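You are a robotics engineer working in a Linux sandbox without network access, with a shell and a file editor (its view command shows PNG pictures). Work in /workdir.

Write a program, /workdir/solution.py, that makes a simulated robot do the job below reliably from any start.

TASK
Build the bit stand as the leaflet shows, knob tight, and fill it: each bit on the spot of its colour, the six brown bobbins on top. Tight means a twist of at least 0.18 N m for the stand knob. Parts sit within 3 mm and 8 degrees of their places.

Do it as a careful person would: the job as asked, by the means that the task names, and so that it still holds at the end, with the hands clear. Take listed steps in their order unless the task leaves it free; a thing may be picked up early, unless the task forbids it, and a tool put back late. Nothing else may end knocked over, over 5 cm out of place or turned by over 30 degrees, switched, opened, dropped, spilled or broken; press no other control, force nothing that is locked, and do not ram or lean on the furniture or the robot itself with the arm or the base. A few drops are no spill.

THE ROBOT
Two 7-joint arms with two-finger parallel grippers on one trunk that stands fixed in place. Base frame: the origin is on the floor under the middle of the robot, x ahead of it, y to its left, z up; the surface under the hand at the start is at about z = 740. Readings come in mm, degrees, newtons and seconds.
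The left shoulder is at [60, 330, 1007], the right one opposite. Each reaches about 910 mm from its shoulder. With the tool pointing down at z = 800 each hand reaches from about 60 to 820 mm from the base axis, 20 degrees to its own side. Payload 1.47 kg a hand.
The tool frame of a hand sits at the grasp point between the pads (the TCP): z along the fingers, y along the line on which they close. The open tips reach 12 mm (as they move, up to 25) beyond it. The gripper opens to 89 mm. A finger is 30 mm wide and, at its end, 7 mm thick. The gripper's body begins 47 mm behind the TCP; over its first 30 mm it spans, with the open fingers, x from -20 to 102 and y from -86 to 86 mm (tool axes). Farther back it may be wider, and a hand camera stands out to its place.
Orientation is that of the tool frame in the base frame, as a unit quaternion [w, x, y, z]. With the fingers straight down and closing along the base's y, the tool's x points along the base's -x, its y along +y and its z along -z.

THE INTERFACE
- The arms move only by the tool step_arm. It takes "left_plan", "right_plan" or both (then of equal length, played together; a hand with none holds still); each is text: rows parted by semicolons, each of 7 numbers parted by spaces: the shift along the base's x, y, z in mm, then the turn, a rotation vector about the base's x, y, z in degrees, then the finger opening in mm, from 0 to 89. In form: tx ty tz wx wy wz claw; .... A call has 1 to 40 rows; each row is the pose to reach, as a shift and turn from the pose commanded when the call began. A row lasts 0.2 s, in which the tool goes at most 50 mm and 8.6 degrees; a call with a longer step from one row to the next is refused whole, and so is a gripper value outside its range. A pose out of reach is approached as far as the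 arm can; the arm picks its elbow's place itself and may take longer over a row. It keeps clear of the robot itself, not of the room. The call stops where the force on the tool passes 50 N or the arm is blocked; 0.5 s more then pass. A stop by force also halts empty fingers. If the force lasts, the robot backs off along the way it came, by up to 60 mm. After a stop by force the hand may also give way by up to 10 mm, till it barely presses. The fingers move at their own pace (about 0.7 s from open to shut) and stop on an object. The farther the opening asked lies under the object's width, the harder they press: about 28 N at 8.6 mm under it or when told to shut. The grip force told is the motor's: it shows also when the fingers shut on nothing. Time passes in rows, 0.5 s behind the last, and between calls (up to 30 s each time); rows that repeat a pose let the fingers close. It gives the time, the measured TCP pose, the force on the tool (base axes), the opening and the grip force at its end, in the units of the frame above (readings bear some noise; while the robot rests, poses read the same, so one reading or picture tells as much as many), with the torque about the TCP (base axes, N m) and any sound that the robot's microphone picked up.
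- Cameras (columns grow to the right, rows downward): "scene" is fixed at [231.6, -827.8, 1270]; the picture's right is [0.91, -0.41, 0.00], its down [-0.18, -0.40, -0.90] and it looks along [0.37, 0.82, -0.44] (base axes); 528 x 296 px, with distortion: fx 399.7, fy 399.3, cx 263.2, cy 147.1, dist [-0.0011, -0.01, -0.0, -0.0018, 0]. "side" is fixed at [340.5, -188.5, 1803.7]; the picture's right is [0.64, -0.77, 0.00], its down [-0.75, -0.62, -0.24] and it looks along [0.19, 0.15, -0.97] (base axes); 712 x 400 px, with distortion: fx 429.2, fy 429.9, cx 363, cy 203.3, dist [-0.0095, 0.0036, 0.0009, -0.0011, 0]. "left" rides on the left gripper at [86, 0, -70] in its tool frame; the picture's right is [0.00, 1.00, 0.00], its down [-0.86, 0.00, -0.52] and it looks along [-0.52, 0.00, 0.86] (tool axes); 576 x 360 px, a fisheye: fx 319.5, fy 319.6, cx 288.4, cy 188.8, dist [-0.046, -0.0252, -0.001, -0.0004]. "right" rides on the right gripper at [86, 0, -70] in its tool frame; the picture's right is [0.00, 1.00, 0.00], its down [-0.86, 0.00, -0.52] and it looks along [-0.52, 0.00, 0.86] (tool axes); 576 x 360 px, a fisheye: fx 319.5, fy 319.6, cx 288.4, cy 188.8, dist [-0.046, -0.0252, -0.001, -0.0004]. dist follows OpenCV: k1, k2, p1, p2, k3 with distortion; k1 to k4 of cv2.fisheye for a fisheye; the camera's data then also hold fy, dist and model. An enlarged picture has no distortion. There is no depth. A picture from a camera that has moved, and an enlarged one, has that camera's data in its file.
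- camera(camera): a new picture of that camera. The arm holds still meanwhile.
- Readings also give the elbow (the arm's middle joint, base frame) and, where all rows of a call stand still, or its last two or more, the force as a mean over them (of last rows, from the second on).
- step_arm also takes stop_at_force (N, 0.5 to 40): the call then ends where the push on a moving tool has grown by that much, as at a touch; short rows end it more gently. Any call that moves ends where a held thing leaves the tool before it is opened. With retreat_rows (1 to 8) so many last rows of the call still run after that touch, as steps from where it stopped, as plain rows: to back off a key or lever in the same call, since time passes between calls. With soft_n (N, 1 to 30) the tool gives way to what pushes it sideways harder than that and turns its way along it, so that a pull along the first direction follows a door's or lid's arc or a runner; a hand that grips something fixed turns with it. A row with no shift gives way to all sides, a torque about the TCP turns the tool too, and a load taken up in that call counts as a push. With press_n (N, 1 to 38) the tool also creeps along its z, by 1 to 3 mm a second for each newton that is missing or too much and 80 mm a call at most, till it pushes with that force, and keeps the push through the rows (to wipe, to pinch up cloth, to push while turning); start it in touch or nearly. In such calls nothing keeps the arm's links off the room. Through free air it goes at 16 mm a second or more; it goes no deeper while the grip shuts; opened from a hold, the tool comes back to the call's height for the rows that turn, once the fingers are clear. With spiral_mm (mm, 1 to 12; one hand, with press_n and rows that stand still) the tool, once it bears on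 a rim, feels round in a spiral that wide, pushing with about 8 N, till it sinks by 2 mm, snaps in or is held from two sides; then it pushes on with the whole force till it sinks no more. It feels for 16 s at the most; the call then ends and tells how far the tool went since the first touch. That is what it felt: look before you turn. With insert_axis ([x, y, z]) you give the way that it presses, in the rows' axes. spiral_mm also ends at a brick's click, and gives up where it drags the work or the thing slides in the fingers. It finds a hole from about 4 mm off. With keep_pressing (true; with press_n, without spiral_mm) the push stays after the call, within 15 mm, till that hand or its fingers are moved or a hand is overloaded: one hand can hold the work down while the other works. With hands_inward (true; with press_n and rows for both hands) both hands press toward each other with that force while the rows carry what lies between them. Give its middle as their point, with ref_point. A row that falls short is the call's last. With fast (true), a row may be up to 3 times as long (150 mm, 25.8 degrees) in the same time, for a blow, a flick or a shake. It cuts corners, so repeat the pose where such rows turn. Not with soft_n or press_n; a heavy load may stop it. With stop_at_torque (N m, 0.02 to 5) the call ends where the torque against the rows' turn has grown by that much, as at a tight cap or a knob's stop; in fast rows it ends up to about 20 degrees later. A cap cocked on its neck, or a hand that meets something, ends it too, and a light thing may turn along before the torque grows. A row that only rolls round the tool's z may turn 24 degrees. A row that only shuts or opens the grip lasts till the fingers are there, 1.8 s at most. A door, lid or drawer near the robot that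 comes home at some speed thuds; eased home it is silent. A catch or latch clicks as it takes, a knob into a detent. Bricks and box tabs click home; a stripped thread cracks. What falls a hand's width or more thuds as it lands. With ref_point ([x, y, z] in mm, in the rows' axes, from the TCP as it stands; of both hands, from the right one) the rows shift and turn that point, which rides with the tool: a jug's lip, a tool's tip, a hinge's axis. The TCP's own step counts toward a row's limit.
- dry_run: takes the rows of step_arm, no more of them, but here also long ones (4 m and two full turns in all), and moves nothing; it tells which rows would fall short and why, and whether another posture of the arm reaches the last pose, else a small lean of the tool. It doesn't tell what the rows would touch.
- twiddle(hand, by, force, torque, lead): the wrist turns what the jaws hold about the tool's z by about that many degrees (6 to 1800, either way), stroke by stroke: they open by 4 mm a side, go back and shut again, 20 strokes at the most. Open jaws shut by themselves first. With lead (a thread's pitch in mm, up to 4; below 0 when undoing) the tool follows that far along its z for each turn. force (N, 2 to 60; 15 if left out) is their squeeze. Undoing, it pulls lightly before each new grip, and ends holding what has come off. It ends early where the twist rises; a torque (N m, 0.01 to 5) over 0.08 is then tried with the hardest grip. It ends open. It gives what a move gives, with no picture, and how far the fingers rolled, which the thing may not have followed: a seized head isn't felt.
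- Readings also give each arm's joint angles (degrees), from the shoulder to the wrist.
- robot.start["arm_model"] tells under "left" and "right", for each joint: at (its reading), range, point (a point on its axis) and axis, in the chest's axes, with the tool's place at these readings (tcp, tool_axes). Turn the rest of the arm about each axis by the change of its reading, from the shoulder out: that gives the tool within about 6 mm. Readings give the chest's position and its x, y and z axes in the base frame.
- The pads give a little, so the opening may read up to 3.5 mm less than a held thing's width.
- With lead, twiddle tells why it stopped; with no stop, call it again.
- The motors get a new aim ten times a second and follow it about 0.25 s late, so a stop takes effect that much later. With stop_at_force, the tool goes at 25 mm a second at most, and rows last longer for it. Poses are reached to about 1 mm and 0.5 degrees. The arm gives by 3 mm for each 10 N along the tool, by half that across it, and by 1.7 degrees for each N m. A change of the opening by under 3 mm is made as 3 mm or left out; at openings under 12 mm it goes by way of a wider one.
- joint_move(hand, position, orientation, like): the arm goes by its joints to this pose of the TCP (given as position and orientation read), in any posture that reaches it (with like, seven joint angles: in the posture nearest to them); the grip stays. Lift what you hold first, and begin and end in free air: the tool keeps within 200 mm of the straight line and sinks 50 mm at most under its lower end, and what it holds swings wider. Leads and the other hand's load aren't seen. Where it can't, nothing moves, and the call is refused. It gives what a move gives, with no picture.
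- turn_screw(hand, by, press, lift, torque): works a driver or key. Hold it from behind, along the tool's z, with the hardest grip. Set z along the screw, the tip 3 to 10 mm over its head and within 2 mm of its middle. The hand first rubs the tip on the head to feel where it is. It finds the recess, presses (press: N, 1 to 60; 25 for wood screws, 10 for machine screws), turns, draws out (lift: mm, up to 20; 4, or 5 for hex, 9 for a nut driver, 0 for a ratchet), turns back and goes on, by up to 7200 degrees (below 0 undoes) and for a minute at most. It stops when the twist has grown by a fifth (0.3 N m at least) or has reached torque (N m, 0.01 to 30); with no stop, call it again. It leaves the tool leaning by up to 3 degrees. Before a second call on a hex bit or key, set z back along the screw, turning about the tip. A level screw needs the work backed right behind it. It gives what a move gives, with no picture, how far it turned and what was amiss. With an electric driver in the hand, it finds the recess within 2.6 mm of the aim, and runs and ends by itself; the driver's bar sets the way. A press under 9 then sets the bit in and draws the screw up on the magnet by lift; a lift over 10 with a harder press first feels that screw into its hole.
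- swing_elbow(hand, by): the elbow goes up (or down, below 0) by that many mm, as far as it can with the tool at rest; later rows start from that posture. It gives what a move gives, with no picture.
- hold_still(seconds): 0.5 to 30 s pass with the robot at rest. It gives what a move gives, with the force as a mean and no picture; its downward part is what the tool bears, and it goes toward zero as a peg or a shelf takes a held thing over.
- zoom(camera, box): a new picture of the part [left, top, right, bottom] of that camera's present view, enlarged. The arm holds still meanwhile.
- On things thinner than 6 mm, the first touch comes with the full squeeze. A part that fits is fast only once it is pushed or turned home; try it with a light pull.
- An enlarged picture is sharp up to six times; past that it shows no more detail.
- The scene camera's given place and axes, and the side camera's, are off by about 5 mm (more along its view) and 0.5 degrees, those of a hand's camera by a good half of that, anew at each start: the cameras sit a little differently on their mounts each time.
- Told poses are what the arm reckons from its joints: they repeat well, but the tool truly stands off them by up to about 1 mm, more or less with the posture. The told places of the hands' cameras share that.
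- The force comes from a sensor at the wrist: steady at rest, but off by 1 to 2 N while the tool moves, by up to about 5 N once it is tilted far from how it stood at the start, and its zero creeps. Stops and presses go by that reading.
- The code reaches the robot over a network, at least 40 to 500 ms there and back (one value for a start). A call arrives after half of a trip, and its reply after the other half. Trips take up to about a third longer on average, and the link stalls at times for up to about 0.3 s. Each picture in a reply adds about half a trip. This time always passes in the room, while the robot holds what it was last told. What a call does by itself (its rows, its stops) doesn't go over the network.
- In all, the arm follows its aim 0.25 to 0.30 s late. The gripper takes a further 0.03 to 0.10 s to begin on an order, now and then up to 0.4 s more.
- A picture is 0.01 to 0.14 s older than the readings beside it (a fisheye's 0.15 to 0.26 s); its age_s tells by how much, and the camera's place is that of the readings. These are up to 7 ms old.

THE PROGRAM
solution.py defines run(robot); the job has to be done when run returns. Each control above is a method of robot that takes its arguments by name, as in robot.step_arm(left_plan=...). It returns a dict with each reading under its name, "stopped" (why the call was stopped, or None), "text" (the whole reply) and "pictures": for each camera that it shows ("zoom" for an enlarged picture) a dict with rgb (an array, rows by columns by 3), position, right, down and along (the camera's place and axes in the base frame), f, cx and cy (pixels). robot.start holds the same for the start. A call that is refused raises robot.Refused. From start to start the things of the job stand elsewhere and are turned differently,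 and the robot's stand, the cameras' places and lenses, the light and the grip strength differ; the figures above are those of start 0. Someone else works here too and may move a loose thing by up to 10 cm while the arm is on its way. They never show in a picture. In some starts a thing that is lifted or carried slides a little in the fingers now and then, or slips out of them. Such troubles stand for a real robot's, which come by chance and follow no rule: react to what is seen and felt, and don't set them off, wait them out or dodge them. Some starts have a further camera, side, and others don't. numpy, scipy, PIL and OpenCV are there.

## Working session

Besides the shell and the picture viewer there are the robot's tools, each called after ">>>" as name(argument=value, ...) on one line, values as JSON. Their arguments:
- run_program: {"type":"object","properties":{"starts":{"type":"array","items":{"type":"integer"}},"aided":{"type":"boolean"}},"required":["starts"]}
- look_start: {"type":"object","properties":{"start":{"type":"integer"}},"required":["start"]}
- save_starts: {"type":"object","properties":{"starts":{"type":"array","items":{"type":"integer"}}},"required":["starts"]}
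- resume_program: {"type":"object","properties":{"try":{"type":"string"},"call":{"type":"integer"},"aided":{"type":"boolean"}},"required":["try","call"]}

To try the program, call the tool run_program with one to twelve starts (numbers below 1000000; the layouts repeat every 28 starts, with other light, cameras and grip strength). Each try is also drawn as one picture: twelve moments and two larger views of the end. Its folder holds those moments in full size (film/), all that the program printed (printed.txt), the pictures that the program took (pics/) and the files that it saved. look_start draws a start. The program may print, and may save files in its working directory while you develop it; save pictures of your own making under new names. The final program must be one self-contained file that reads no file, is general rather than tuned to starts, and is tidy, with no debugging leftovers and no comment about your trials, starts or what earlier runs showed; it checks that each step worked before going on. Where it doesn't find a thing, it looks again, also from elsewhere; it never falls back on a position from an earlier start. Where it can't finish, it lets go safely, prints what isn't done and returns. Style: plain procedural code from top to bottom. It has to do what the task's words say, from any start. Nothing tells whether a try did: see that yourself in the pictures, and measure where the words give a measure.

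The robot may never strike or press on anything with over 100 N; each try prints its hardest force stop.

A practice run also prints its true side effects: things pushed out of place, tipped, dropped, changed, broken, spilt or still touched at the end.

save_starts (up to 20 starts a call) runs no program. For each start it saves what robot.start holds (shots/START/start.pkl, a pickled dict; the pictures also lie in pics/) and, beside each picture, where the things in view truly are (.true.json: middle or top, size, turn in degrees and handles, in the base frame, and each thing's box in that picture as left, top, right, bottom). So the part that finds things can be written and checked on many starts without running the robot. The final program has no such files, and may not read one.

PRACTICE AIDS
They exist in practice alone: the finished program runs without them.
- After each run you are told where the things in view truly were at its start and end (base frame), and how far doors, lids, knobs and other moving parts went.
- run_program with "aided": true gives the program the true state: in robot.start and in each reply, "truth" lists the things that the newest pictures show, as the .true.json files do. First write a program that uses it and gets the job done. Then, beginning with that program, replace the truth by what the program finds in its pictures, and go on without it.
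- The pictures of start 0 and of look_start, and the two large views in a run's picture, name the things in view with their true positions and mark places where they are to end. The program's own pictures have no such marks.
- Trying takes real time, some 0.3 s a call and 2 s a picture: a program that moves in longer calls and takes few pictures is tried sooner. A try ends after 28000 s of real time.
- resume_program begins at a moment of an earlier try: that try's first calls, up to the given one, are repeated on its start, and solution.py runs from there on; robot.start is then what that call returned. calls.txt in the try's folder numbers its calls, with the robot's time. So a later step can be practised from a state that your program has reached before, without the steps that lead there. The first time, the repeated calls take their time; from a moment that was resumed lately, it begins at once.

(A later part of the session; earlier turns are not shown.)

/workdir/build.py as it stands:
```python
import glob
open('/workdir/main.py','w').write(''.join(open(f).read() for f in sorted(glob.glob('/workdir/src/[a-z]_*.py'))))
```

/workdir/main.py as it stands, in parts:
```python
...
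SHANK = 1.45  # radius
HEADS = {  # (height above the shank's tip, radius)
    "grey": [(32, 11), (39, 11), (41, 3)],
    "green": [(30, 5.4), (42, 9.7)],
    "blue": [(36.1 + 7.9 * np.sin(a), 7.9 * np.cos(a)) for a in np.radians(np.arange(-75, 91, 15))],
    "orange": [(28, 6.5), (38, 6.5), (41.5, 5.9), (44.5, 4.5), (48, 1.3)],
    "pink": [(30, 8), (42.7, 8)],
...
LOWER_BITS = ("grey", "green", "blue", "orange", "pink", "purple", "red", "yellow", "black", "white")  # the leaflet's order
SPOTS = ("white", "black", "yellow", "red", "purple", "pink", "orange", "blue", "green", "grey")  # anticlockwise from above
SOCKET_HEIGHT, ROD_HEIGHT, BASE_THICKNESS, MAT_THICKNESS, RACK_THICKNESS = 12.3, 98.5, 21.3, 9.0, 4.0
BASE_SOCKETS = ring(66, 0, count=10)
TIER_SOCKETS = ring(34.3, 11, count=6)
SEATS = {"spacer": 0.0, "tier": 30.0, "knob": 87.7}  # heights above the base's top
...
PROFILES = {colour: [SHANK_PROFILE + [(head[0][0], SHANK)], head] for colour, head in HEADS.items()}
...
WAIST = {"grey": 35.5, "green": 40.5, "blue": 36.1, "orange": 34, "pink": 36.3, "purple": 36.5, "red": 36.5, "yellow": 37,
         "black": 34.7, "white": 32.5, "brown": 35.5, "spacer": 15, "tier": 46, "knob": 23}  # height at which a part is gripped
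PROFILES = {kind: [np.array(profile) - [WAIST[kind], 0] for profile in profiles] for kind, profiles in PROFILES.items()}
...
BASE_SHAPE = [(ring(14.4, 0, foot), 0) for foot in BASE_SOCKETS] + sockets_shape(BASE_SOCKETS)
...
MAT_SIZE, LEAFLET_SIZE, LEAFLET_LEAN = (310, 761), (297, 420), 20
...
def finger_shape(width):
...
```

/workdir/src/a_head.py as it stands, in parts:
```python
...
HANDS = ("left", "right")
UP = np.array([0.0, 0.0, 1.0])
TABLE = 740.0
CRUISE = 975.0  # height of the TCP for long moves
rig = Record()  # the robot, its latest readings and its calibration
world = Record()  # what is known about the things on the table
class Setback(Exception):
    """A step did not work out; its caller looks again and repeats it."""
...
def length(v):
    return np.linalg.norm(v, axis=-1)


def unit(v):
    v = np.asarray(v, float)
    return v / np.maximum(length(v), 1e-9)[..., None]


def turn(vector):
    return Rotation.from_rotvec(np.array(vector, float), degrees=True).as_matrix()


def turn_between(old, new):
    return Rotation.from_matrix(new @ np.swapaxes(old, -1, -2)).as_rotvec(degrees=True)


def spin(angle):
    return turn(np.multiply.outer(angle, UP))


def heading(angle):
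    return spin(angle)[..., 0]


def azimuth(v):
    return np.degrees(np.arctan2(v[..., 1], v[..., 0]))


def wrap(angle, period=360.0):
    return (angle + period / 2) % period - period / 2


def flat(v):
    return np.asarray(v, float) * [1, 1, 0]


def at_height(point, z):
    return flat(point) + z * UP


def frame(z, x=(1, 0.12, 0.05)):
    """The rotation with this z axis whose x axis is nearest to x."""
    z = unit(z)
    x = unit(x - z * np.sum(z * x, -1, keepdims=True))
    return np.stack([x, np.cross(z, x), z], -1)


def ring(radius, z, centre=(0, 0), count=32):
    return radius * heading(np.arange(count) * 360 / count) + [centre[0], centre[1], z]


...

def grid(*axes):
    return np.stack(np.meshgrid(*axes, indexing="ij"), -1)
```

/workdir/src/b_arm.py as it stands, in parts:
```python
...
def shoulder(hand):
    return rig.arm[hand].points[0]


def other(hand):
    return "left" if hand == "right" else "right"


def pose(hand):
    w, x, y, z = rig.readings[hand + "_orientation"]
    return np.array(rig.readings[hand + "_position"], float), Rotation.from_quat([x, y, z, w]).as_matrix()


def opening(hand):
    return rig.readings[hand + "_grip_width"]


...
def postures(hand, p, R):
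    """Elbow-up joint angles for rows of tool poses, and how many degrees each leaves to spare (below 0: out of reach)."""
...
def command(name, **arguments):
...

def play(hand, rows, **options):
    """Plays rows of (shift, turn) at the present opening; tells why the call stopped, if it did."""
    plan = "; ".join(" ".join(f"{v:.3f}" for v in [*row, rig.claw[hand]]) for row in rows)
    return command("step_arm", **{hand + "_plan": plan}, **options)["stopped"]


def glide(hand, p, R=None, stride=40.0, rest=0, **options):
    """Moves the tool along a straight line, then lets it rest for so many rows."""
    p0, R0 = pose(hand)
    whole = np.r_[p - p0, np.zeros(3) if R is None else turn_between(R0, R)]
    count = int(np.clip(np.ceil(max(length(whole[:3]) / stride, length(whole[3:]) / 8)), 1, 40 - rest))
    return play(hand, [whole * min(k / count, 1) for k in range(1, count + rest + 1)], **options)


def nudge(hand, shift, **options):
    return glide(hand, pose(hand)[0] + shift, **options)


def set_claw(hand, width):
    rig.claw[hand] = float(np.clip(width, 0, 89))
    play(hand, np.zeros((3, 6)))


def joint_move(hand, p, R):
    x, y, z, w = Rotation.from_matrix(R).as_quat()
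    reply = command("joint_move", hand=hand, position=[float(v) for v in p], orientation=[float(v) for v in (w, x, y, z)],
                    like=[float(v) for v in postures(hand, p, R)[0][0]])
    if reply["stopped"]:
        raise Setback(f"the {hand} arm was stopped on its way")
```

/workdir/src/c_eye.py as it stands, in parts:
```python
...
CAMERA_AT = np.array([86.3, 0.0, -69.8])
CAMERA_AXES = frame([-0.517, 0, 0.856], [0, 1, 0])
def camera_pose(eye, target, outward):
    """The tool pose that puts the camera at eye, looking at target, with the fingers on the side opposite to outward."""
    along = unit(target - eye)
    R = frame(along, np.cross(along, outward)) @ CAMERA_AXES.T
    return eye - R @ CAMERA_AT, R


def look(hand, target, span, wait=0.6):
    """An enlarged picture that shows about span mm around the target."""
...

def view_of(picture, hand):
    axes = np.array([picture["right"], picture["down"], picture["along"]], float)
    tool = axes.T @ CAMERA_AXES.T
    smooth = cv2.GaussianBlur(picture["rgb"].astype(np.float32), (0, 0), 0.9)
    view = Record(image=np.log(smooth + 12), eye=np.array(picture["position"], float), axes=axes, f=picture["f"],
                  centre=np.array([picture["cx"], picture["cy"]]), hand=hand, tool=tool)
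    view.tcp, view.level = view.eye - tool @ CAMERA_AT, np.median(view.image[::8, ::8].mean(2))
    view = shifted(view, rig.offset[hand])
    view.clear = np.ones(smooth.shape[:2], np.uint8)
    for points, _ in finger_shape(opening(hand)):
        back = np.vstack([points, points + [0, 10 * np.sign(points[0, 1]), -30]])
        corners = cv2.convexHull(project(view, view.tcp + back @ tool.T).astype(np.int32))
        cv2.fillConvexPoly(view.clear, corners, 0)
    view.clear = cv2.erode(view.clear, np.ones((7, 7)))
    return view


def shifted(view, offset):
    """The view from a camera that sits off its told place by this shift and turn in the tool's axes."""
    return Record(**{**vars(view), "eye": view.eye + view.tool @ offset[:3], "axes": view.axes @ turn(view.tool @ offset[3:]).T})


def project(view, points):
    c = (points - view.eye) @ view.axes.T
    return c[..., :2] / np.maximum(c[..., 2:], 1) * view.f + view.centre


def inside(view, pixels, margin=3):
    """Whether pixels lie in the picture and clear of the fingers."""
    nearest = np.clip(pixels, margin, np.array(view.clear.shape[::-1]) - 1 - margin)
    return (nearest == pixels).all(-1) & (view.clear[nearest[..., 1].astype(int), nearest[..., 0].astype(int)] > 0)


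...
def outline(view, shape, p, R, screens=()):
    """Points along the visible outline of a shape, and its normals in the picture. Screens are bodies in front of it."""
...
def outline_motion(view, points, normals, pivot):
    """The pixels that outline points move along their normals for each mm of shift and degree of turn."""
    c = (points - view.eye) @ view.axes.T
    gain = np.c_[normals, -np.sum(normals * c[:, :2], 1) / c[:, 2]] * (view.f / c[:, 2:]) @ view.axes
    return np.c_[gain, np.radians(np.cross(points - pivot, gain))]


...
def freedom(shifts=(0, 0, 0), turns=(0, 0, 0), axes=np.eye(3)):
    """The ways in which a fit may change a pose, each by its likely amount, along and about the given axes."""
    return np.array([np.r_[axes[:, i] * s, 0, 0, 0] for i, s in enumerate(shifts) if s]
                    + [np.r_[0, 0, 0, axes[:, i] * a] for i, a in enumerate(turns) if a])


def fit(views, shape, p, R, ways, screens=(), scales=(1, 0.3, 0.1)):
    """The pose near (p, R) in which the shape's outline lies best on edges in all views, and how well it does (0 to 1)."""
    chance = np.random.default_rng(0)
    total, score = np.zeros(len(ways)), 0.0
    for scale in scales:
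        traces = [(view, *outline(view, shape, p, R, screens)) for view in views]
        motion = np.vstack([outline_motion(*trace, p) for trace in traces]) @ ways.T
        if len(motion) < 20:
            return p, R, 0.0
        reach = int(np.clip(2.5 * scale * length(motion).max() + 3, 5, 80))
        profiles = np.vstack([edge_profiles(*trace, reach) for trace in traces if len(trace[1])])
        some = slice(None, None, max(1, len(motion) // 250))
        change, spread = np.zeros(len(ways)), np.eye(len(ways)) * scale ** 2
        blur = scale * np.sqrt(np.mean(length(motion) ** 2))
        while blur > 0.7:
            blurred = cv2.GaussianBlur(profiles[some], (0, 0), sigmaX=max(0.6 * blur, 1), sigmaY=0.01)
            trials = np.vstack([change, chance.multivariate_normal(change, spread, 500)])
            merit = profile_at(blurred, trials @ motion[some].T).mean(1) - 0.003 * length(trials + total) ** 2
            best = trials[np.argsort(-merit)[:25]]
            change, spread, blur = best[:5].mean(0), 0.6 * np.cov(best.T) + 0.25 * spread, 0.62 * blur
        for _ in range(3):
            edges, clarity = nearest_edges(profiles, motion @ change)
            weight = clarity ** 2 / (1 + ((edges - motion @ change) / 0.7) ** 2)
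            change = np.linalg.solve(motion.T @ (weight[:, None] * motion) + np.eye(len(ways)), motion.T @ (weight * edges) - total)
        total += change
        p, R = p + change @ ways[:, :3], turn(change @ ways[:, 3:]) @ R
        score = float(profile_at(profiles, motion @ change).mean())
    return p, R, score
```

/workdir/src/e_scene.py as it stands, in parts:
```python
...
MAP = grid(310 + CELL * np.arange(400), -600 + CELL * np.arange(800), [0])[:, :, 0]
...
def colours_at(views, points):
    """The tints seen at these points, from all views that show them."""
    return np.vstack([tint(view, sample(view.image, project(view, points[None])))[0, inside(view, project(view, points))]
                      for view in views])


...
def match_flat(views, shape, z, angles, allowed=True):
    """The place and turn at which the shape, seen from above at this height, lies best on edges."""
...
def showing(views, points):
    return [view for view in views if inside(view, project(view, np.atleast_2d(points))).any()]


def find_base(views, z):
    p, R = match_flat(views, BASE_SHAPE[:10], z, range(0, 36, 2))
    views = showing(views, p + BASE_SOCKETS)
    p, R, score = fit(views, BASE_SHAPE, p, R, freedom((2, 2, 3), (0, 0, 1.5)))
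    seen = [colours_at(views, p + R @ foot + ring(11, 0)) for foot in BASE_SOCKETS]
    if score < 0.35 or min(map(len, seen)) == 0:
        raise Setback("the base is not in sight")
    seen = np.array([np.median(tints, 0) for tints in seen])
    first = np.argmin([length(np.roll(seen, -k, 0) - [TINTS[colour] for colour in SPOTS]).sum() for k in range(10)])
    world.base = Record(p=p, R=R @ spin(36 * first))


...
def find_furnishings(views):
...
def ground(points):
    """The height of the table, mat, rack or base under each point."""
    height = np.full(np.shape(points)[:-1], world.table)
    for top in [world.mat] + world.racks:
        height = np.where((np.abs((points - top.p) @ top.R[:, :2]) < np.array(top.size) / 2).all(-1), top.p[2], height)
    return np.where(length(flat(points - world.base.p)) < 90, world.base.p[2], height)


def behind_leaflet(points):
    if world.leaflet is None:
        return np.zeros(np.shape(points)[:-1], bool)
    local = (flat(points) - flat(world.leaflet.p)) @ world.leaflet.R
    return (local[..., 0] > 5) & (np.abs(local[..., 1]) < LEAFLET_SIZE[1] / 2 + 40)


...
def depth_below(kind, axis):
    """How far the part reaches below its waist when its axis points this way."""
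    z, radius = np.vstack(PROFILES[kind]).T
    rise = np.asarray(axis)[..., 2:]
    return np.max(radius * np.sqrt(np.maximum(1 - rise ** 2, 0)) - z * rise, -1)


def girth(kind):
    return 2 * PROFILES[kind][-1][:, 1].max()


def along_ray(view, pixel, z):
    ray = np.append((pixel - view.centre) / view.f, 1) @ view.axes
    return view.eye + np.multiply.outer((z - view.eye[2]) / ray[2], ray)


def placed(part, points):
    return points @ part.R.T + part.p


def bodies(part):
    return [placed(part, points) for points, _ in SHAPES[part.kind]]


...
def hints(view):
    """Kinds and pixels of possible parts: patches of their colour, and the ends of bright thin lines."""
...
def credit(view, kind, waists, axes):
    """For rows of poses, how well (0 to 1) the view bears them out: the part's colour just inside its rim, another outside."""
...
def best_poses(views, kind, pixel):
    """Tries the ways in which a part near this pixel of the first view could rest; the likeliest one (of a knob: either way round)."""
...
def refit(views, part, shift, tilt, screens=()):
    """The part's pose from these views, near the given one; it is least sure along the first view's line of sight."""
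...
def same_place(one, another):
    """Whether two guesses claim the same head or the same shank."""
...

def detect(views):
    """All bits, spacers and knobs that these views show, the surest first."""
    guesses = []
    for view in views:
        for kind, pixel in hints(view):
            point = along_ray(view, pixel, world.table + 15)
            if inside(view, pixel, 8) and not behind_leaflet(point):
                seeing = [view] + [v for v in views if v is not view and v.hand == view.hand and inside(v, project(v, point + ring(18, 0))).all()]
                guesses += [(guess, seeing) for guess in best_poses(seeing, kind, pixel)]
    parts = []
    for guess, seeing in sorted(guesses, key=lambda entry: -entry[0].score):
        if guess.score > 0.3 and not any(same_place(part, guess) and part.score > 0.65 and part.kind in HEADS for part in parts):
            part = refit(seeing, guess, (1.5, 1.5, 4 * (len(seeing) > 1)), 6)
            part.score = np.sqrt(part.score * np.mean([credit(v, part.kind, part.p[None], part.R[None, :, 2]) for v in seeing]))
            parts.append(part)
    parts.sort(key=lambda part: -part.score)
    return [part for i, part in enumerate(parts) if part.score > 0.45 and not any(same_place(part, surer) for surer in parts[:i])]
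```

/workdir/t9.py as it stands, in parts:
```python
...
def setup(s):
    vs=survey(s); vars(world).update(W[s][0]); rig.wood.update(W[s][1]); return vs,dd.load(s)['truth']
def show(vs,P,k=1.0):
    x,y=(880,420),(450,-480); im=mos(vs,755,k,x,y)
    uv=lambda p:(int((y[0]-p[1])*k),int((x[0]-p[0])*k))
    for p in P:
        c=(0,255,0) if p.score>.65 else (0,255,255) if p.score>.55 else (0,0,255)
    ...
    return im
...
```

View /workdir/tmp/m.png

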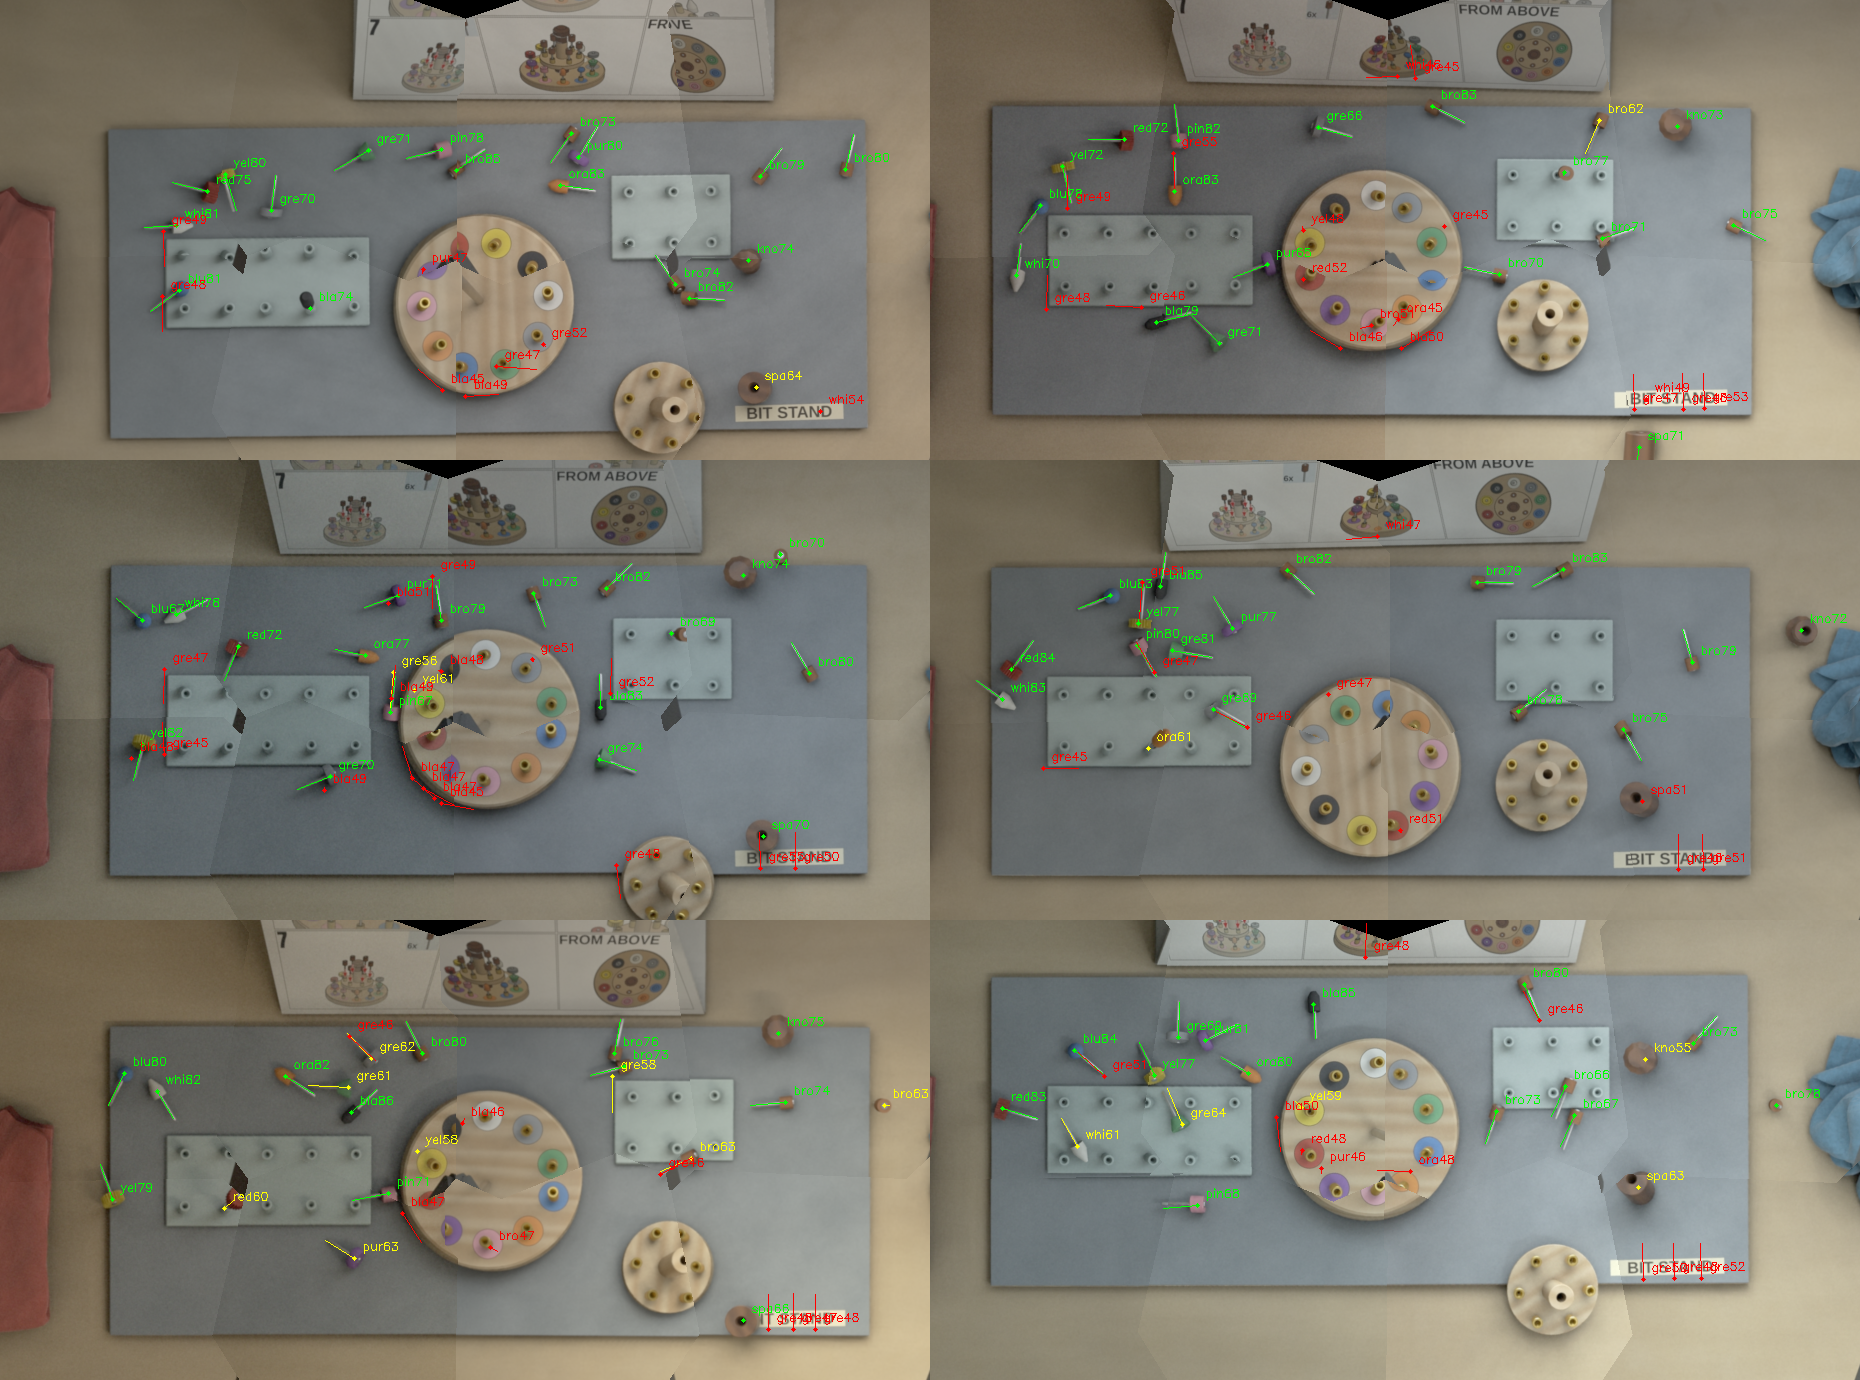

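```bash
cd /workdir
python - <<'E'
s=open('src/c_eye.py').read()
i=s.index('def view_of'); j=s.index('def project')
s=s[:i]+'''def view_of(picture, hand):
    image = np.log(cv2.GaussianBlur(picture["rgb"].astype(np.float32), (0, 0), 0.9) + 12)
    tool = np.array([picture["right"], picture["down"], picture["along"]], float).T @ CAMERA_AXES.T
    view = mounted(Record(hand=hand, image=image, level=np.median(image[::8, ::8].mean(2)), f=picture["f"], tool=tool,
                          centre=np.array([picture["cx"], picture["cy"]]), tcp=picture["position"] - tool @ CAMERA_AT))
    clear = np.ones(image.shape[:2], np.uint8)
    for points, _ in finger_shape(opening(hand)):
        finger = np.vstack([points, points + [0, 10 * np.sign(points[0, 1]), -30]])
        cv2.fillConvexPoly(clear, cv2.convexHull(project(view, view.tcp + finger @ tool.T).astype(np.int32)), 0)
    view.clear = cv2.erode(clear, np.ones((5, 5)))
    return view


def mounted(view, offset=None):
    """The view from a camera that sits off its told place by a shift and a turn in the tool's axes."""
    offset = rig.offset[view.hand] if offset is None else offset
    return changed(view, eye=view.tcp + view.tool @ (CAMERA_AT + offset[:3]), axes=(view.tool @ turn(offset[3:]) @ CAMERA_AXES).T)


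'''+s[j:]
s=s.replace('''        traces = [(view, *outline(view, shape, p, R, screens)) for view in views]
        motion = np.vstack([outline_motion(*trace, p) for trace in traces]) @ ways.T
        if len(motion) < 20:
            return p, R, 0.0
''','''        traces = [(view, *outline(view, shape, p, R, screens)) for view in views]
        if sum(len(points) for _, points, _ in traces) < 20:
            return p, R, 0.0
        motion = np.vstack([outline_motion(*trace, p) for trace in traces]) @ ways.T
''')
open('src/c_eye.py','w').write(s)
s=open('src/a_head.py').read()
s=s.replace('''def grid(*axes):''','''def changed(record, **fields):
    return Record(**{**vars(record), **fields})


def placed(thing, points):
    """Points of a thing's own frame in the frame that its pose is given in."""
    return points @ thing.R.T + thing.p


def within(p, R, thing):
    """The thing with its pose given in the frame (p, R)."""
    return changed(thing, p=(thing.p - p) @ R, R=R.T @ thing.R)


def out_of(p, R, thing):
    return changed(thing, p=p + R @ thing.p, R=R @ thing.R)


def grid(*axes):''')
open('src/a_head.py','w').write(s)
s=open('src/b_arm.py').read()
i=s.index('def play(')
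s=s[:i]+'''def play(hand, rows, **options):
    """Plays rows of (shift, turn) at the present opening; tells why the call stopped, if it did."""
    plan = "; ".join(" ".join(f"{v:.3f}" for v in [*row, rig.claw[hand]]) for row in rows)
    return command("step_arm", **{hand + "_plan": plan}, **options)["stopped"]


def glide(hand, p, R=None, stride=40.0, **options):
    """Moves the tool along a straight line. Without options it has to get there."""
    p0, R0 = pose(hand)
    whole = np.r_[p - p0, np.zeros(3) if R is None else turn_between(R0, R)]
    count = int(np.clip(np.ceil(max(length(whole[:3]) / stride, length(whole[3:]) / 8)), 1, 40))
    stopped = play(hand, np.outer(np.arange(1, count + 1) / count, whole), **options)
    if not options and (stopped or length(pose(hand)[0] - p) > 6):
        raise Setback(f"the {hand} hand did not get where it was sent ({stopped})")
    return stopped


def nudge(hand, shift, **options):
    return glide(hand, pose(hand)[0] + shift, **options)


def feel_down(hand, depth, force=3, **options):
    """Lowers the tool till it touches; tells how far it went."""
    before = pose(hand)[0][2]
    nudge(hand, -depth * UP, stride=max(2, depth / 12), stop_at_force=force, **options)
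    return before - pose(hand)[0][2]


def set_claw(hand, width):
    rig.claw[hand] = float(np.clip(width, 0, 89))
    play(hand, np.zeros((3, 6)))


def joint_move(hand, p, R):
    joints, spare = postures(hand, p, R)
    if spare[0] < 3:
        raise Setback(f"a pose is out of the {hand} arm's reach")
    x, y, z, w = Rotation.from_matrix(R).as_quat().tolist()
    if command("joint_move", hand=hand, position=p.tolist(), orientation=[w, x, y, z], like=joints[0].tolist())["stopped"]:
        raise Setback(f"the {hand} arm was stopped on its way")


def rise(hand):
    if pose(hand)[0][2] < CRUISE - 15:
        glide(hand, at_height(pose(hand)[0], CRUISE))


def park(hand):
    side = np.sign(shoulder(hand)[1])
    p = np.array([350, 520 * side, 1020])
    if length(pose(hand)[0] - p) > 20:
        rise(hand)
        joint_move(hand, p, frame([0.5, 0, -0.86], UP))


def travel(hand, p, R):
    """Goes up, over and straight down to a pose, with the other arm out of the way."""
    park(other(hand))
    rise(hand)
    joint_move(hand, at_height(p, max(p[2], CRUISE)), R)
    if p[2] < CRUISE - 1:
        glide(hand, p, R)
'''
open('src/b_arm.py','w').write(s)
s=open('src/e_scene.py').read()
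s=s.replace('''def placed(part, points):
    return points @ part.R.T + part.p


''','')
open('src/e_scene.py','w').write(s)
E
cat > src/g_plan.py <<'E'


# ---------------------------------------------------------------- what the hand must keep clear of

FINGER_BOXES = np.array([  # from and to along the tool's x, y (outward from the pad) and z
    [-16, 16, 0, 7, -15.5, 25], [-8, 8, 7, 14, -15.5, 17], [-15, 15, 2, 18, -47, -15], [-8, 8, 2, 31, -47, -18], [-9, 9, 2, 52, -60, -34]])
BODY_BOXES = np.array([
    [-26, 26, 0, 54, -80, -45], [-41, 41, 0, 58, -290, -78], [-56, -30, 0, 16, -120, -77], [73, 118, 0, 18, -106, -58], [38, 93, 0, 18, -125, -85]])
FINGER_GAP = 3.5  # on each side of a part while the hand is open


def skin(profile, centre=(0, 0), spacing=4.0):
    """Points all over the flank of a turned body."""
    heights, radii = np.transpose(profile)
    levels = np.linspace(heights[0], heights[-1], int(np.ptp(heights) / spacing) + 2)
    return np.vstack([ring(r, z, centre, int(2 * np.pi * r / spacing) + 2) for z, r in zip(levels, np.interp(levels, heights, radii))])


def posts_skin(feet):
    return np.vstack([skin([(foot[2] + 6, 4.9), (foot[2] + SOCKET_HEIGHT, 4.9)], foot, 6.5) for foot in feet])


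def slab_rim(size, spacing):
    points = grid(*(np.linspace(-side / 2, side / 2, int(side / spacing)) for side in size), [0]).reshape(-1, 3)
    return points[(np.abs(points[:, :2]) >= np.array(size) / 2).any(1)]


SKINS = {kind: [skin(profile) for profile in profiles] for kind, profiles in PROFILES.items()}
SKINS["tier"][0] = np.vstack([ring(45, -46, count=50), ring(45, -35, count=70), posts_skin(TIER_SOCKETS - 46 * UP)])
BASE_SKIN = np.vstack([ring(90, -1, count=140), posts_skin(BASE_SOCKETS), skin([(0, 4), (ROD_HEIGHT, 4)])])
LEAFLET_SKIN = grid(np.r_[0:40:8, 40:298:16], np.linspace(-210, 210, 43), [3]).reshape(-1, 3)


def fitted():
    """The parts that are on the stand, with their poses in the base frame of the robot."""
    return [out_of(world.base.p, world.base.R, job) for job in world.jobs if job.done]


def obstacles(without=None):
    points = [placed(world.base, BASE_SKIN), placed(world.mat, slab_rim(MAT_SIZE, 8))]
    points += [placed(rack, np.vstack([slab_rim(rack.size, 5), posts_skin(rack.posts)])) for rack in world.racks]
    points += [placed(part, np.vstack(SKINS[part.kind])) for part in fitted() + loose_parts() if part is not without]
    if world.leaflet:
        points.append(placed(world.leaflet, LEAFLET_SKIN))
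    return np.vstack(points)


def hand_boxes(width):
    """The hand as boxes on one side of its middle, with the fingers anywhere from open to shut on this width."""
    fingers = FINGER_BOXES + np.array([0, 0, width / 2, width / 2 + FINGER_GAP, 0, 0])
    return np.vstack([fingers, BODY_BOXES]).reshape(-1, 3, 2)


def ground_gap(p, R, width):
    """For rows of tool poses, how far the hand stays above the ground."""
    boxes = hand_boxes(width)
    tips = [(side * (12 + 4 * np.sin(a)), y, 21 + 4 * np.cos(a)) for side in (-1, 1) for y in boxes[0, 1] for a in (0, 0.52, 1.05, 1.57)]
    points = np.vstack([tips] + [grid(*box).reshape(-1, 3) for box in boxes[1:]])
    points = np.vstack([points, points * [1, -1, 1]])
    points = p[:, None] + points @ R.transpose(0, 2, 1)
    gaps = points[..., 2] - world.base.p[2]
    low = gaps < 5
    gaps[low] = points[low, 2] - ground(points[low])
    return gaps.min(1)


def air_gap(p, R, width, points):
    """For rows of tool poses, how far (6 mm at most) the hand stays from these points as it comes down from above."""
    gaps = np.full(len(p), 6.0)
    for box in hand_boxes(width):
        corners = p[:, None] + grid(box[0], [-box[1, 1], box[1, 1]], box[2]).reshape(-1, 3) @ R.transpose(0, 2, 1)
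        near = points[(points > corners.min((0, 1)) - 6).all(1) & (points < corners.max((0, 1)) + [6, 6, 40]).all(1)]
        rows = np.flatnonzero(gaps > 0)
        local = ((near - p[rows, None]) @ R[rows]).astype(np.float32)
        for lift in (0, 11, 22, 35):
            x, y, z = np.moveaxis(local - lift * R[rows, None, 2].astype(np.float32), 2, 0)
            squares = sum(np.maximum(np.abs(v - np.float32(ends.mean())) - np.float32(np.ptp(ends) / 2), 0) ** 2
                          for v, ends in zip((x, np.abs(y), z), box))
            gaps[rows] = np.minimum(gaps[rows], np.sqrt(squares.min(1, initial=36)))
    return gaps


def reach_merit(hand, p, R):
    """For rows of tool poses, 0 to 1 by how freely the arm gets there from cruising height; minus infinity where it cannot."""
    if len(p) == 0:
        return np.zeros(0)
    joints, spare = postures(hand, np.vstack([p, at_height(p, CRUISE)]), np.vstack([R, R]))
    spare = spare.reshape(2, -1).min(0)
    smooth = np.abs(joints[:len(p)] - joints[len(p):]).max(1) < 75
    return np.where((spare > 8) & smooth, np.minimum(spare, 25) / 25, -np.inf)


def pose_merit(hand, p, R, width, points, slack=0.0):
    """For rows of tool poses, how well the open hand fits there; minus infinity where it does not."""
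    merit = np.where((R[:, 2, 2] < -0.35) & (ground_gap(p, R, width) > 0.8 - slack), 0, -np.inf)
    rows = np.flatnonzero(merit == 0)
    merit[rows] = reach_merit(hand, p[rows], R[rows])
    for rows in np.array_split(np.flatnonzero(merit >= 0), np.sum(merit >= 0) // 60 + 1):
        if len(rows):
            gaps = air_gap(p[rows], R[rows], width, points)
            merit[rows] += np.where(gaps > 0.8, 3 * np.sqrt(gaps / 6), -np.inf)
    return merit


# ---------------------------------------------------------------- choosing grips and places
# A grip is the pose of a part in the tool's frame. At a lean of 0 the tool points down the part's axis;
# at a lean above 0 the part's lower end points to the camera's side.

FITTING_LEANS = {"spacer": (25, 30, 35), "tier": (0, 10, 20), "knob": (0,)} | {colour: (20, 25, 30, 35) for colour in HEADS}
CARRYING_LEANS = np.arange(-165, 181, 15)
PAD_SPOTS = grid([-11, -9, -6, 0, 6, 9, 11], [0], [20, 18.5, 17, 14, 10]).reshape(-1, 3)


def grip_of(kind, lean, spot=(-11, 0, 18.5), station=0.0):
    """The grip in which the pads' spot bears on the part this far above its waist."""
    R = turn([0, 180 + lean, 0])
    return Record(kind=kind, p=spot - station * R[:, 2], R=R, lean=lean, station=station, width=2 * SHANK if station else girth(kind))


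def tool_poses(p, R, grip):
    """The tool poses that hold the gripped part at rows of poses."""
    R = R @ grip.R.T
    return p - R @ grip.p, R


def grasps(hand, part, leans, stations=(0.0,)):
    """The ways to pick the part up, as (merit, grip, tool position, tool rotation); the best one for each lean and station."""
    rolls = frame(part.R[:, 2], [1e-3, 2e-4, -1]) @ spin(np.arange(0, 360, 15))
    others, found = obstacles(without=part), []
    for station in stations:
        own = SKINS[part.kind][1 if station else 0] if station or part.kind == "tier" else np.empty((0, 3))
        points = np.vstack([others, placed(part, own)])
        grips, R = zip(*[(grip, roll @ grip.R.T) for grip in (grip_of(part.kind, lean, 17 * UP, station) for lean in leans) for roll in rolls])
        R, touch = np.array(R), part.p + station * part.R[:, 2]
        reach = np.where((R[:, 2, 2] < -0.4) & (np.abs(R[:, 2, 1]) < 0.55), 0, -np.inf)
        reach[reach == 0] = reach_merit(hand, touch - R[reach == 0] @ (17 * UP), R[reach == 0])
        for lean in leans:
            rows = [i for i, grip in enumerate(grips) if grip.lean == lean and reach[i] >= 0]
            i, k = grid(rows, range(len(PAD_SPOTS))).reshape(-1, 2).astype(int).T
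            p = touch - np.einsum("nij,nj->ni", R[i], PAD_SPOTS[k])
            overlap = np.minimum(np.array([15, 23.5]) - np.abs(PAD_SPOTS[k][:, ::2]), 9)
            merit = reach[i] + overlap.sum(1) / 6 - 2 * np.abs(R[i, 2, 1]) - 1.5 * (station != 0) + world.chance.normal(0, world.doubt, len(i))
            rows = np.flatnonzero(ground_gap(p, R[i], grips[0].width) > 0.8)
            if len(rows):
                gaps = air_gap(p[rows], R[i[rows]], grips[0].width, points)
                merit = merit[rows] + np.where(gaps > 0.8, 3 * np.sqrt(gaps / 6), -np.inf)
                best = rows[merit.argmax()]
                if merit.max() > -np.inf:
                    found.append((merit.max(), grip_of(part.kind, lean, PAD_SPOTS[k[best]], station), p[best], R[i[best]]))
    return found


def best_fitting(hand, job, grip, without=None):
    """The best way to hold the gripped part in its place on the stand, as (merit, tool position, tool rotation)."""
    seat = out_of(world.base.p, world.base.R, job)
    angles = np.arange(0, 360, 10)
    p, R = tool_poses(seat.p, seat.R @ spin(angles), grip)
    points = obstacles(without)
    merit = pose_merit(hand, p, R, grip.width, points)
    if job.kind == "tier":
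        merit += 2 * (angles % 60 == 0)
    if job.kind in HEADS:
        mouth = seat.p + (SOCKET_HEIGHT - WAIST[job.kind]) * UP
        high = points[points[:, 2] > mouth[2] + 5] - mouth
        sight = unit(p + R @ CAMERA_AT - mouth)
        misses = np.sqrt(np.maximum(length(high) ** 2 - np.maximum(sight @ high.T, 0) ** 2, 0)).min(1, initial=8)
        merit += 3 * (misses / 8 - 1)
    return merit.max(), p[merit.argmax()], R[merit.argmax()]


def resting_places(part, hands):
    """Free places and poses in which the part is easy to pick up anew with one of these hands, as rows of (merit, p, R)."""
    points = obstacles(without=part)
    spots = placed(world.mat, grid(np.arange(-235, 126, 30), np.arange(-330, 331, 30), [0]).reshape(-1, 3))
    room = np.array([length(flat(points - spot)).min() for spot in spots]) - (part.kind == "tier") * 30
    free = (room > 42) & (ground(spots) < world.mat.p[2] + 1)
    spots, merit = spots[free], np.minimum(room[free], 60) / 30 - length(flat(spots[free] - part.p)) / 300
    chosen = []
    for i in np.argsort(-merit):
        if len(chosen) < 8 and all(length(spots[i] - spots[k]) > 70 for k in chosen):
            chosen.append(i)
    angles = np.arange(0, 360, 20)
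    attitudes = [(frame(heading(angles), UP), 30, 0)] * (part.kind != "tier")
    attitudes += [(spin(angles), FITTING_LEANS[part.kind][0], 3)] * (part.kind in SEATS)
    places = []
    for R, lean, bonus in attitudes:
        i, k = grid(chosen, range(len(R))).reshape(-1, 2).astype(int).T
        p = at_height(spots[i], (ground(spots[i]) + depth_below(part.kind, R[k, :, 2]))[:, None])
        grip = grip_of(part.kind, lean)
        ease = np.max([pose_merit(hand, *tool_poses(p, R[k] @ spin(180), grip), grip.width, points, 1) for hand in hands], 0)
        if bonus:
            ease = np.repeat(ease.reshape(-1, len(R)).max(1), len(R))
        total = merit[i] + ease + bonus
        places += [(total[n], p[n], R[k[n]] @ spin(roll)) for n in np.argsort(-total)[:40] if total[n] > -np.inf for roll in (0, 180)]
    if not places:
        raise Setback("there is no free place to put a part down")
    return tuple(map(np.array, zip(*places)))


def best_resting(hand, places, grip, without=None):
    """The best way to put the gripped part down, as (merit, tool position, tool rotation)."""
    grip = changed(grip, R=frame(grip.R[:, 2], np.cross([0, 1, 0], grip.R[:, 2])))
    p, R = tool_poses(places[1], places[2], grip)
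    merit = places[0] + pose_merit(hand, p, R, grip.width, obstacles(without), 2.5)
    return merit.max(), p[merit.argmax()], R[merit.argmax()]


def plan_fitting(part, job):
    """The hands that can fit the part, and the best grasp that serves for that as it lies, if any."""
    hands, choices = set(), []
    for hand in HANDS:
        merits = {lean: best_fitting(hand, job, grip_of(part.kind, lean, (-9 * (lean > 0), 0, 17)), part)[0] for lean in FITTING_LEANS[part.kind]}
        leans = [lean for lean, merit in merits.items() if merit > -np.inf]
        if leans:
            hands.add((max(merits.values()), hand))
            choices += [(merit + merits[grip.lean], hand, grip, p, R) for merit, grip, p, R in grasps(hand, part, leans)]
    if not hands:
        raise Setback(f"no hand can reach the place of the {job.name}")
    return [hand for merit, hand in hands if merit > max(hands)[0] - 1.5], max(choices, key=lambda choice: choice[0], default=None)


def plan_shifting(part, places):
    """The best grasp with which the part can be put down in one of these places, if any."""
    stations = (0.0, -20.0, -27.0) if part.kind in HEADS else (0.0,)
    choices = [(merit, hand, *rest) for hand in HANDS for merit, *rest in grasps(hand, part, CARRYING_LEANS, stations)]
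    rated = []
    for merit, hand, grip, p, R in sorted(choices, key=lambda choice: -choice[0]):
        merit += best_resting(hand, places, grip, part)[0]
        if merit > -np.inf:
            rated.append((merit, hand, grip, p, R))
        if len(rated) == (6 if part.kind in HEADS else 20):
            break
    return max(rated, key=lambda choice: choice[0], default=None)
E
cat > src/f_survey.py <<'E'


# ---------------------------------------------------------------- looking around

SURVEY = [(x, y) for xs, y in (((510, 730), -350), ((730, 510), -120), ((510, 730), 110), ((730, 510), 340)) for x in xs]
OUTSKIRTS = [(400, -500), (620, -540), (380, -260), (380, -40), (380, 200), (400, 440), (620, 520)]


def peer(hand, target, span, aside=0.0, back=0.0):
    """A picture of the target from above, or from as near to that as the arm gets."""
    outward = unit(flat(target - shoulder(hand)))
    for retreat in back + np.array([0, 50, -50, 100, -100, 160, 230]):
        p, R = camera_pose(at_height(target, 1085) + aside * np.cross(UP, outward) - retreat * outward, target, outward)
        p[2] = max(p[2], CRUISE)
        if postures(hand, p, R)[1][0] > 12:
            travel(hand, p, R)
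            return look(hand, target, span)
    raise Setback("a place is out of sight")


def nearer_hand(point):
    """The hand on the side of this point, unless it is full."""
    hand = "left" if point[1] > -10 else "right"
    return other(hand) if rig.grip and rig.grip.hand == hand else hand


def open_for_view(hand):
    if rig.claw[hand] < 80:
        rise(hand)
        set_claw(hand, 89)
    return hand


def overview(places, shift=(0, 0)):
    views = []
    for place in places:
        target = at_height(np.r_[np.add(place, shift), 0], TABLE + 10)
        try:
            views.append(peer(open_for_view(nearer_hand(target)), target, 285))
        except Setback as setback:
            print("skipping a view:", setback)
    return views


def stereo(target, span, hand=None):
    hand = open_for_view(hand or nearer_hand(target))
    return [peer(hand, target, span, aside + world.chance.normal(0, 25 * world.doubt), 25) for aside in (-70, 70)]


def calibrate_on_fingers(hand):
    """Finds how the camera sits from its pictures of the fingers; gives (view, points on the fingers, their pixels)."""
    peer(hand, np.array([480, 0.6 * shoulder(hand)[1], TABLE]), 100)
    marks = []
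    for width in (24, 60):
        set_claw(hand, width)
        view = look(hand, placed(Record(p=pose(hand)[0], R=pose(hand)[1]), 8 * UP), width + 45)
        view.clear[:] = 1
        shape, p, R = finger_shape(opening(hand)), view.tcp, view.tool
        if not marks:
            p, R, _ = fit([view], shape, p, R, freedom((4, 4, 4), axes=R))
        p, R, score = fit([view], shape, p, R, freedom((1, 1, 1), (0.4, 0.4, 0.4), R))
        if score < 0.25:
            raise Setback(f"the {hand} camera does not show its fingers")
        points = grid([-15, 15], [-width / 2, width / 2], [-10, 22]).reshape(-1, 3)
        marks.append((view, view.tcp + points @ view.tool.T, project(view, p + points @ R.T)))
        if len(marks) == 1:
            rig.offset[hand] = np.r_[(view.eye - p) @ R - CAMERA_AT, turn_between(CAMERA_AXES, R.T @ view.axes.T)]
    return marks


def calibrate_on_base(hand, finger_marks):
    """Refines how the camera sits with pictures of the base at three rolls of the wrist, and learns the wood's colour."""
    base, marks = world.base, []
    R = frame(0.4 * unit(flat(base.p - shoulder(hand))) - UP, UP)
    open_for_view(hand)
    for roll in (0, 110, -110):
        travel(hand, base.p - 225 * R[:, 2], R @ spin(roll))
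        view = look(hand, base.p, 180)
        seen, turned, score = fit([view], BASE_SHAPE, base.p, base.R, freedom((2.5, 2.5, 2.5), (0.3, 0.3, 0.7)))
        if score < 0.4:
            raise Setback("the base is not where it was")
        marks.append((view, project(view, seen + BASE_SOCKETS @ turned.T)))

    def misses(x):
        sockets = base.p + x[6:9] + BASE_SOCKETS @ (base.R @ spin(x[9])).T
        return np.concatenate([(project(mounted(view, x[:6]), sockets) - pixels).ravel() for view, pixels in marks]
                              + [0.5 * (project(mounted(view, x[:6]), points) - pixels).ravel() for view, points, pixels in finger_marks])
    solution = least_squares(misses, np.r_[rig.offset[hand], np.zeros(4)])
    if np.sqrt(np.mean(solution.fun ** 2)) > 1.5:
        raise Setback(f"the {hand} camera's pictures do not agree")
    rig.offset[hand] = solution.x[:6]
    rig.wood[hand] = rig.wood[hand] + np.median(colours_at([mounted(view) for view, _ in marks], base.p + ring(35, 0)), 0)
    return base.p[2] + solution.x[8]


def get_bearings():
    """Calibrates both hand cameras and maps the table."""
    finger_marks = {hand: calibrate_on_fingers(hand) for hand in HANDS}
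    views = overview(SURVEY, world.chance.normal(0, 40 * world.doubt, 2))
    find_base(views, TABLE + MAT_THICKNESS + BASE_THICKNESS)
    top = np.mean([calibrate_on_base(hand, finger_marks[hand]) for hand in reversed(HANDS)])
    views = [mounted(view) for view in views]
    find_base(views, top)
    find_furnishings(views)
    take_stock(views)


def take_stock(views):
    """Replaces what was known of the loose parts in these views by what they show."""
    wanted = {job.kind for job in world.jobs if not job.done}
    seen = [part for part in detect(views, wanted) if not any(same_place(part, done) for done in fitted() if done.kind == part.kind)]
    for part in seen:
        floor = np.vstack(bodies(part))
        gap = np.min(floor[:, 2] - ground(floor))
        part.p = part.p - UP * gap * (gap < 2.5)
    unseen = [part for part in world.parts if not showing_whole(views, part.p, 25) and not any(same_place(part, new) for new in seen)]
    world.parts = sorted(seen + unseen, key=lambda part: -part.score)
    return seen


def loose_parts():
    """The surest guesses, as many of each kind as are still to be fitted."""
    left = [job.kind for job in world.jobs if not job.done]
    return [part for kind in set(left) for part in [part for part in world.parts if part.kind == kind][:left.count(kind)]]


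def locate(kind, last_seen):
    """Finds a loose part of this kind and measures its pose; searches ever wider if it is not where it was."""
    searches = [lambda: stereo(at_height(last_seen, world.table), 290), lambda: overview(SURVEY, world.chance.normal(0, 40, 2)),
                lambda: overview(OUTSKIRTS, world.chance.normal(0, 20, 2))][last_seen is None:]
    for _ in range(12):
        guesses = [part for part in loose_parts() if part.kind == kind]
        if guesses and (guesses[0].score > 0.55 or len(searches) < 2):
            guess = guesses[0]
            seen = take_stock(stereo(guess.p - 10 * flat(guess.R[:, 2]), 150))
            seen = [part for part in seen if part.kind == kind and part.score > 0.55 and length(flat(part.p - guess.p)) < 40]
            if seen:
                return seen[0]
            if last_seen is None and guess.score > 0.65:
                last_seen = guess.p
                searches.insert(0, lambda: stereo(at_height(last_seen, world.table), 290))
            world.parts = [part for part in world.parts if part is not guess]
        elif searches:
            take_stock(searches.pop(0)())
    raise Setback(f"no loose {kind} part is in sight")
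E
python - <<'E'
s=open('/workdir/src/e_scene.py').read()
s=s.replace('''def find_base(views, z):''','''def showing_whole(views, point, radius):
    return [view for view in views if inside(view, project(view, point + ring(radius, 0, count=12))).all()]


def find_base(views, z):''')
i=s.index('def detect(views)')
s=s[:i]+'''def find_tier(views):
    """The tier is found by the rim of its disc, anywhere off the base."""
    z = world.table + 18
    p, _ = match_flat(views, [(ring(45, 0, count=90), 0)], z, [0], length(flat(MAP - world.base.p)) > 110)
    views = showing(views, p)
    views = [view for view in views if view.hand == views[0].hand]
    if not views:
        return []
    guesses = [Record(kind="tier", p=p + (WAIST["tier"] - 11) * UP, R=spin(angle)) for angle in range(0, 60, 12)]
    tier = max((refit(views, guess, (3, 3, 3), 4) for guess in guesses), key=lambda guess: guess.score)
    tier = refit(views, tier, (2, 2, 2), 3)
    return [changed(tier, score=tier.score + 0.15)]


def detect(views, kinds):
    """The parts of these kinds that the views show, the surest first."""
    guesses = []
    for view in views:
        for kind, pixel in hints(view):
            point = along_ray(view, pixel, world.table + 15)
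            if kind in kinds and inside(view, pixel, 8) and not behind_leaflet(point):
                seeing = [view] + [v for v in showing_whole(views, point, 18) if v is not view and v.hand == view.hand]
                guesses += [(guess, seeing) for guess in best_poses(seeing, kind, pixel)]
    parts = find_tier(views) if "tier" in kinds and views else []
    for guess, seeing in sorted(guesses, key=lambda entry: -entry[0].score):
        if guess.score > 0.3 and not any(same_place(part, guess) and part.score > 0.65 and part.kind in HEADS for part in parts):
            part = refit(seeing, guess, (1.5, 1.5, 4 * (len(seeing) > 1)), 6)
            part.score = np.sqrt(part.score * np.mean([credit(v, part.kind, part.p[None], part.R[None, :, 2]) for v in seeing]))
            parts.append(part)
    parts.sort(key=lambda part: -part.score)
    return [part for i, part in enumerate(parts) if part.score > 0.45 and not any(same_place(part, surer) for surer in parts[:i])]
'''
open('/workdir/src/e_scene.py','w').write(s)
E
cat > src/i_job.py <<'E'


# ---------------------------------------------------------------- the job

def list_jobs():
    """The leaflet's steps, each with the pose of its part in the base's own frame."""
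    jobs = [Record(kind=colour, name=colour + " bit", p=BASE_SOCKETS[SPOTS.index(colour)] + 0.3 * UP) for colour in LOWER_BITS]
    jobs += [Record(kind=kind, name=kind, p=height * UP) for kind, height in SEATS.items()]
    jobs += [Record(kind="brown", name="brown bobbin", p=foot + (SEATS["tier"] + 0.3) * UP) for foot in TIER_SOCKETS]
    return [changed(job, p=job.p + WAIST[job.kind] * UP, R=np.eye(3), done=False) for job in jobs]
E
python build.py
cat > t13.py <<'E'
from t9 import *
def stock(s):
    vs,T=setup(s); world.jobs=list_jobs(); world.parts=[]; world.chance=np.random.default_rng(0); world.doubt=0; rig.grip=None
    t=time.time(); take_stock(vs); return vs,T
if __name__=='__main__':
  S={}
  for s in dd.STARTS:
    vs,T=stock(s); S[s]=dict(vars(world)); tt=[t for t in T if 'tier' in t['name']][0]
    print(s,len(loose_parts()),[(round(p.score,2),p.p,p.R[:,2],round(wrap(azimuth(p.R[:,0])-tt['yaw']-90,60),1)) for p in world.parts if p.kind=='tier'],tt['centre'],tt['tilt'])
  pickle.dump(S,open('tmp/stock.pkl','wb'))
E
time python t13.py
```

```text
0 19 [(0.92, array([ 493.75, -208.58,  794.37]), array([0.  , 0.01, 1.  ]), np.float64(0.1))] [493.0, -209.0, 778.0] 0
1 19 [(0.92, array([ 473.26, -207.97,  795.61]), array([0., 0., 1.]), np.float64(-0.1))] [473.0, -208.0, 778.0] 0
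3 19 [(0.79, array([ 453.32, -114.63,  793.49]), array([-0.05, -0.02,  1.  ]), np.float64(-0.5))] [451.0, -114.0, 776.0] 10
5 19 [(0.96, array([ 555.38, -162.05,  793.74]), array([0.01, 0.  , 1.  ]), np.float64(-0.4))] [555.0, -160.0, 778.0] 0
7 19 [(0.8, array([ 451.87, -217.78,  794.01]), array([-0.17, -0.01,  0.98]), np.float64(0.5))] [453.0, -218.0, 776.0] 10
9 19 [(0.95, array([ 554.66, -160.2 ,  794.82]), array([0., 0., 1.]), np.float64(-0.1))] [555.0, -160.0, 778.0] 0
12 19 [(0.88, array([ 533.06, -216.46,  795.08]), array([-0.  ,  0.02,  1.  ]), np.float64(-0.3))] [534.0, -216.0, 778.0] 0
13 19 [(0.78, array([ 509.38, -170.74,  796.78]), array([-0.04,  0.02,  1.  ]), np.float64(0.3))] [504.0, -174.0, 777.0] 10
real	1m17.690s
user	1m23.851s
sys	0m0.795s
```

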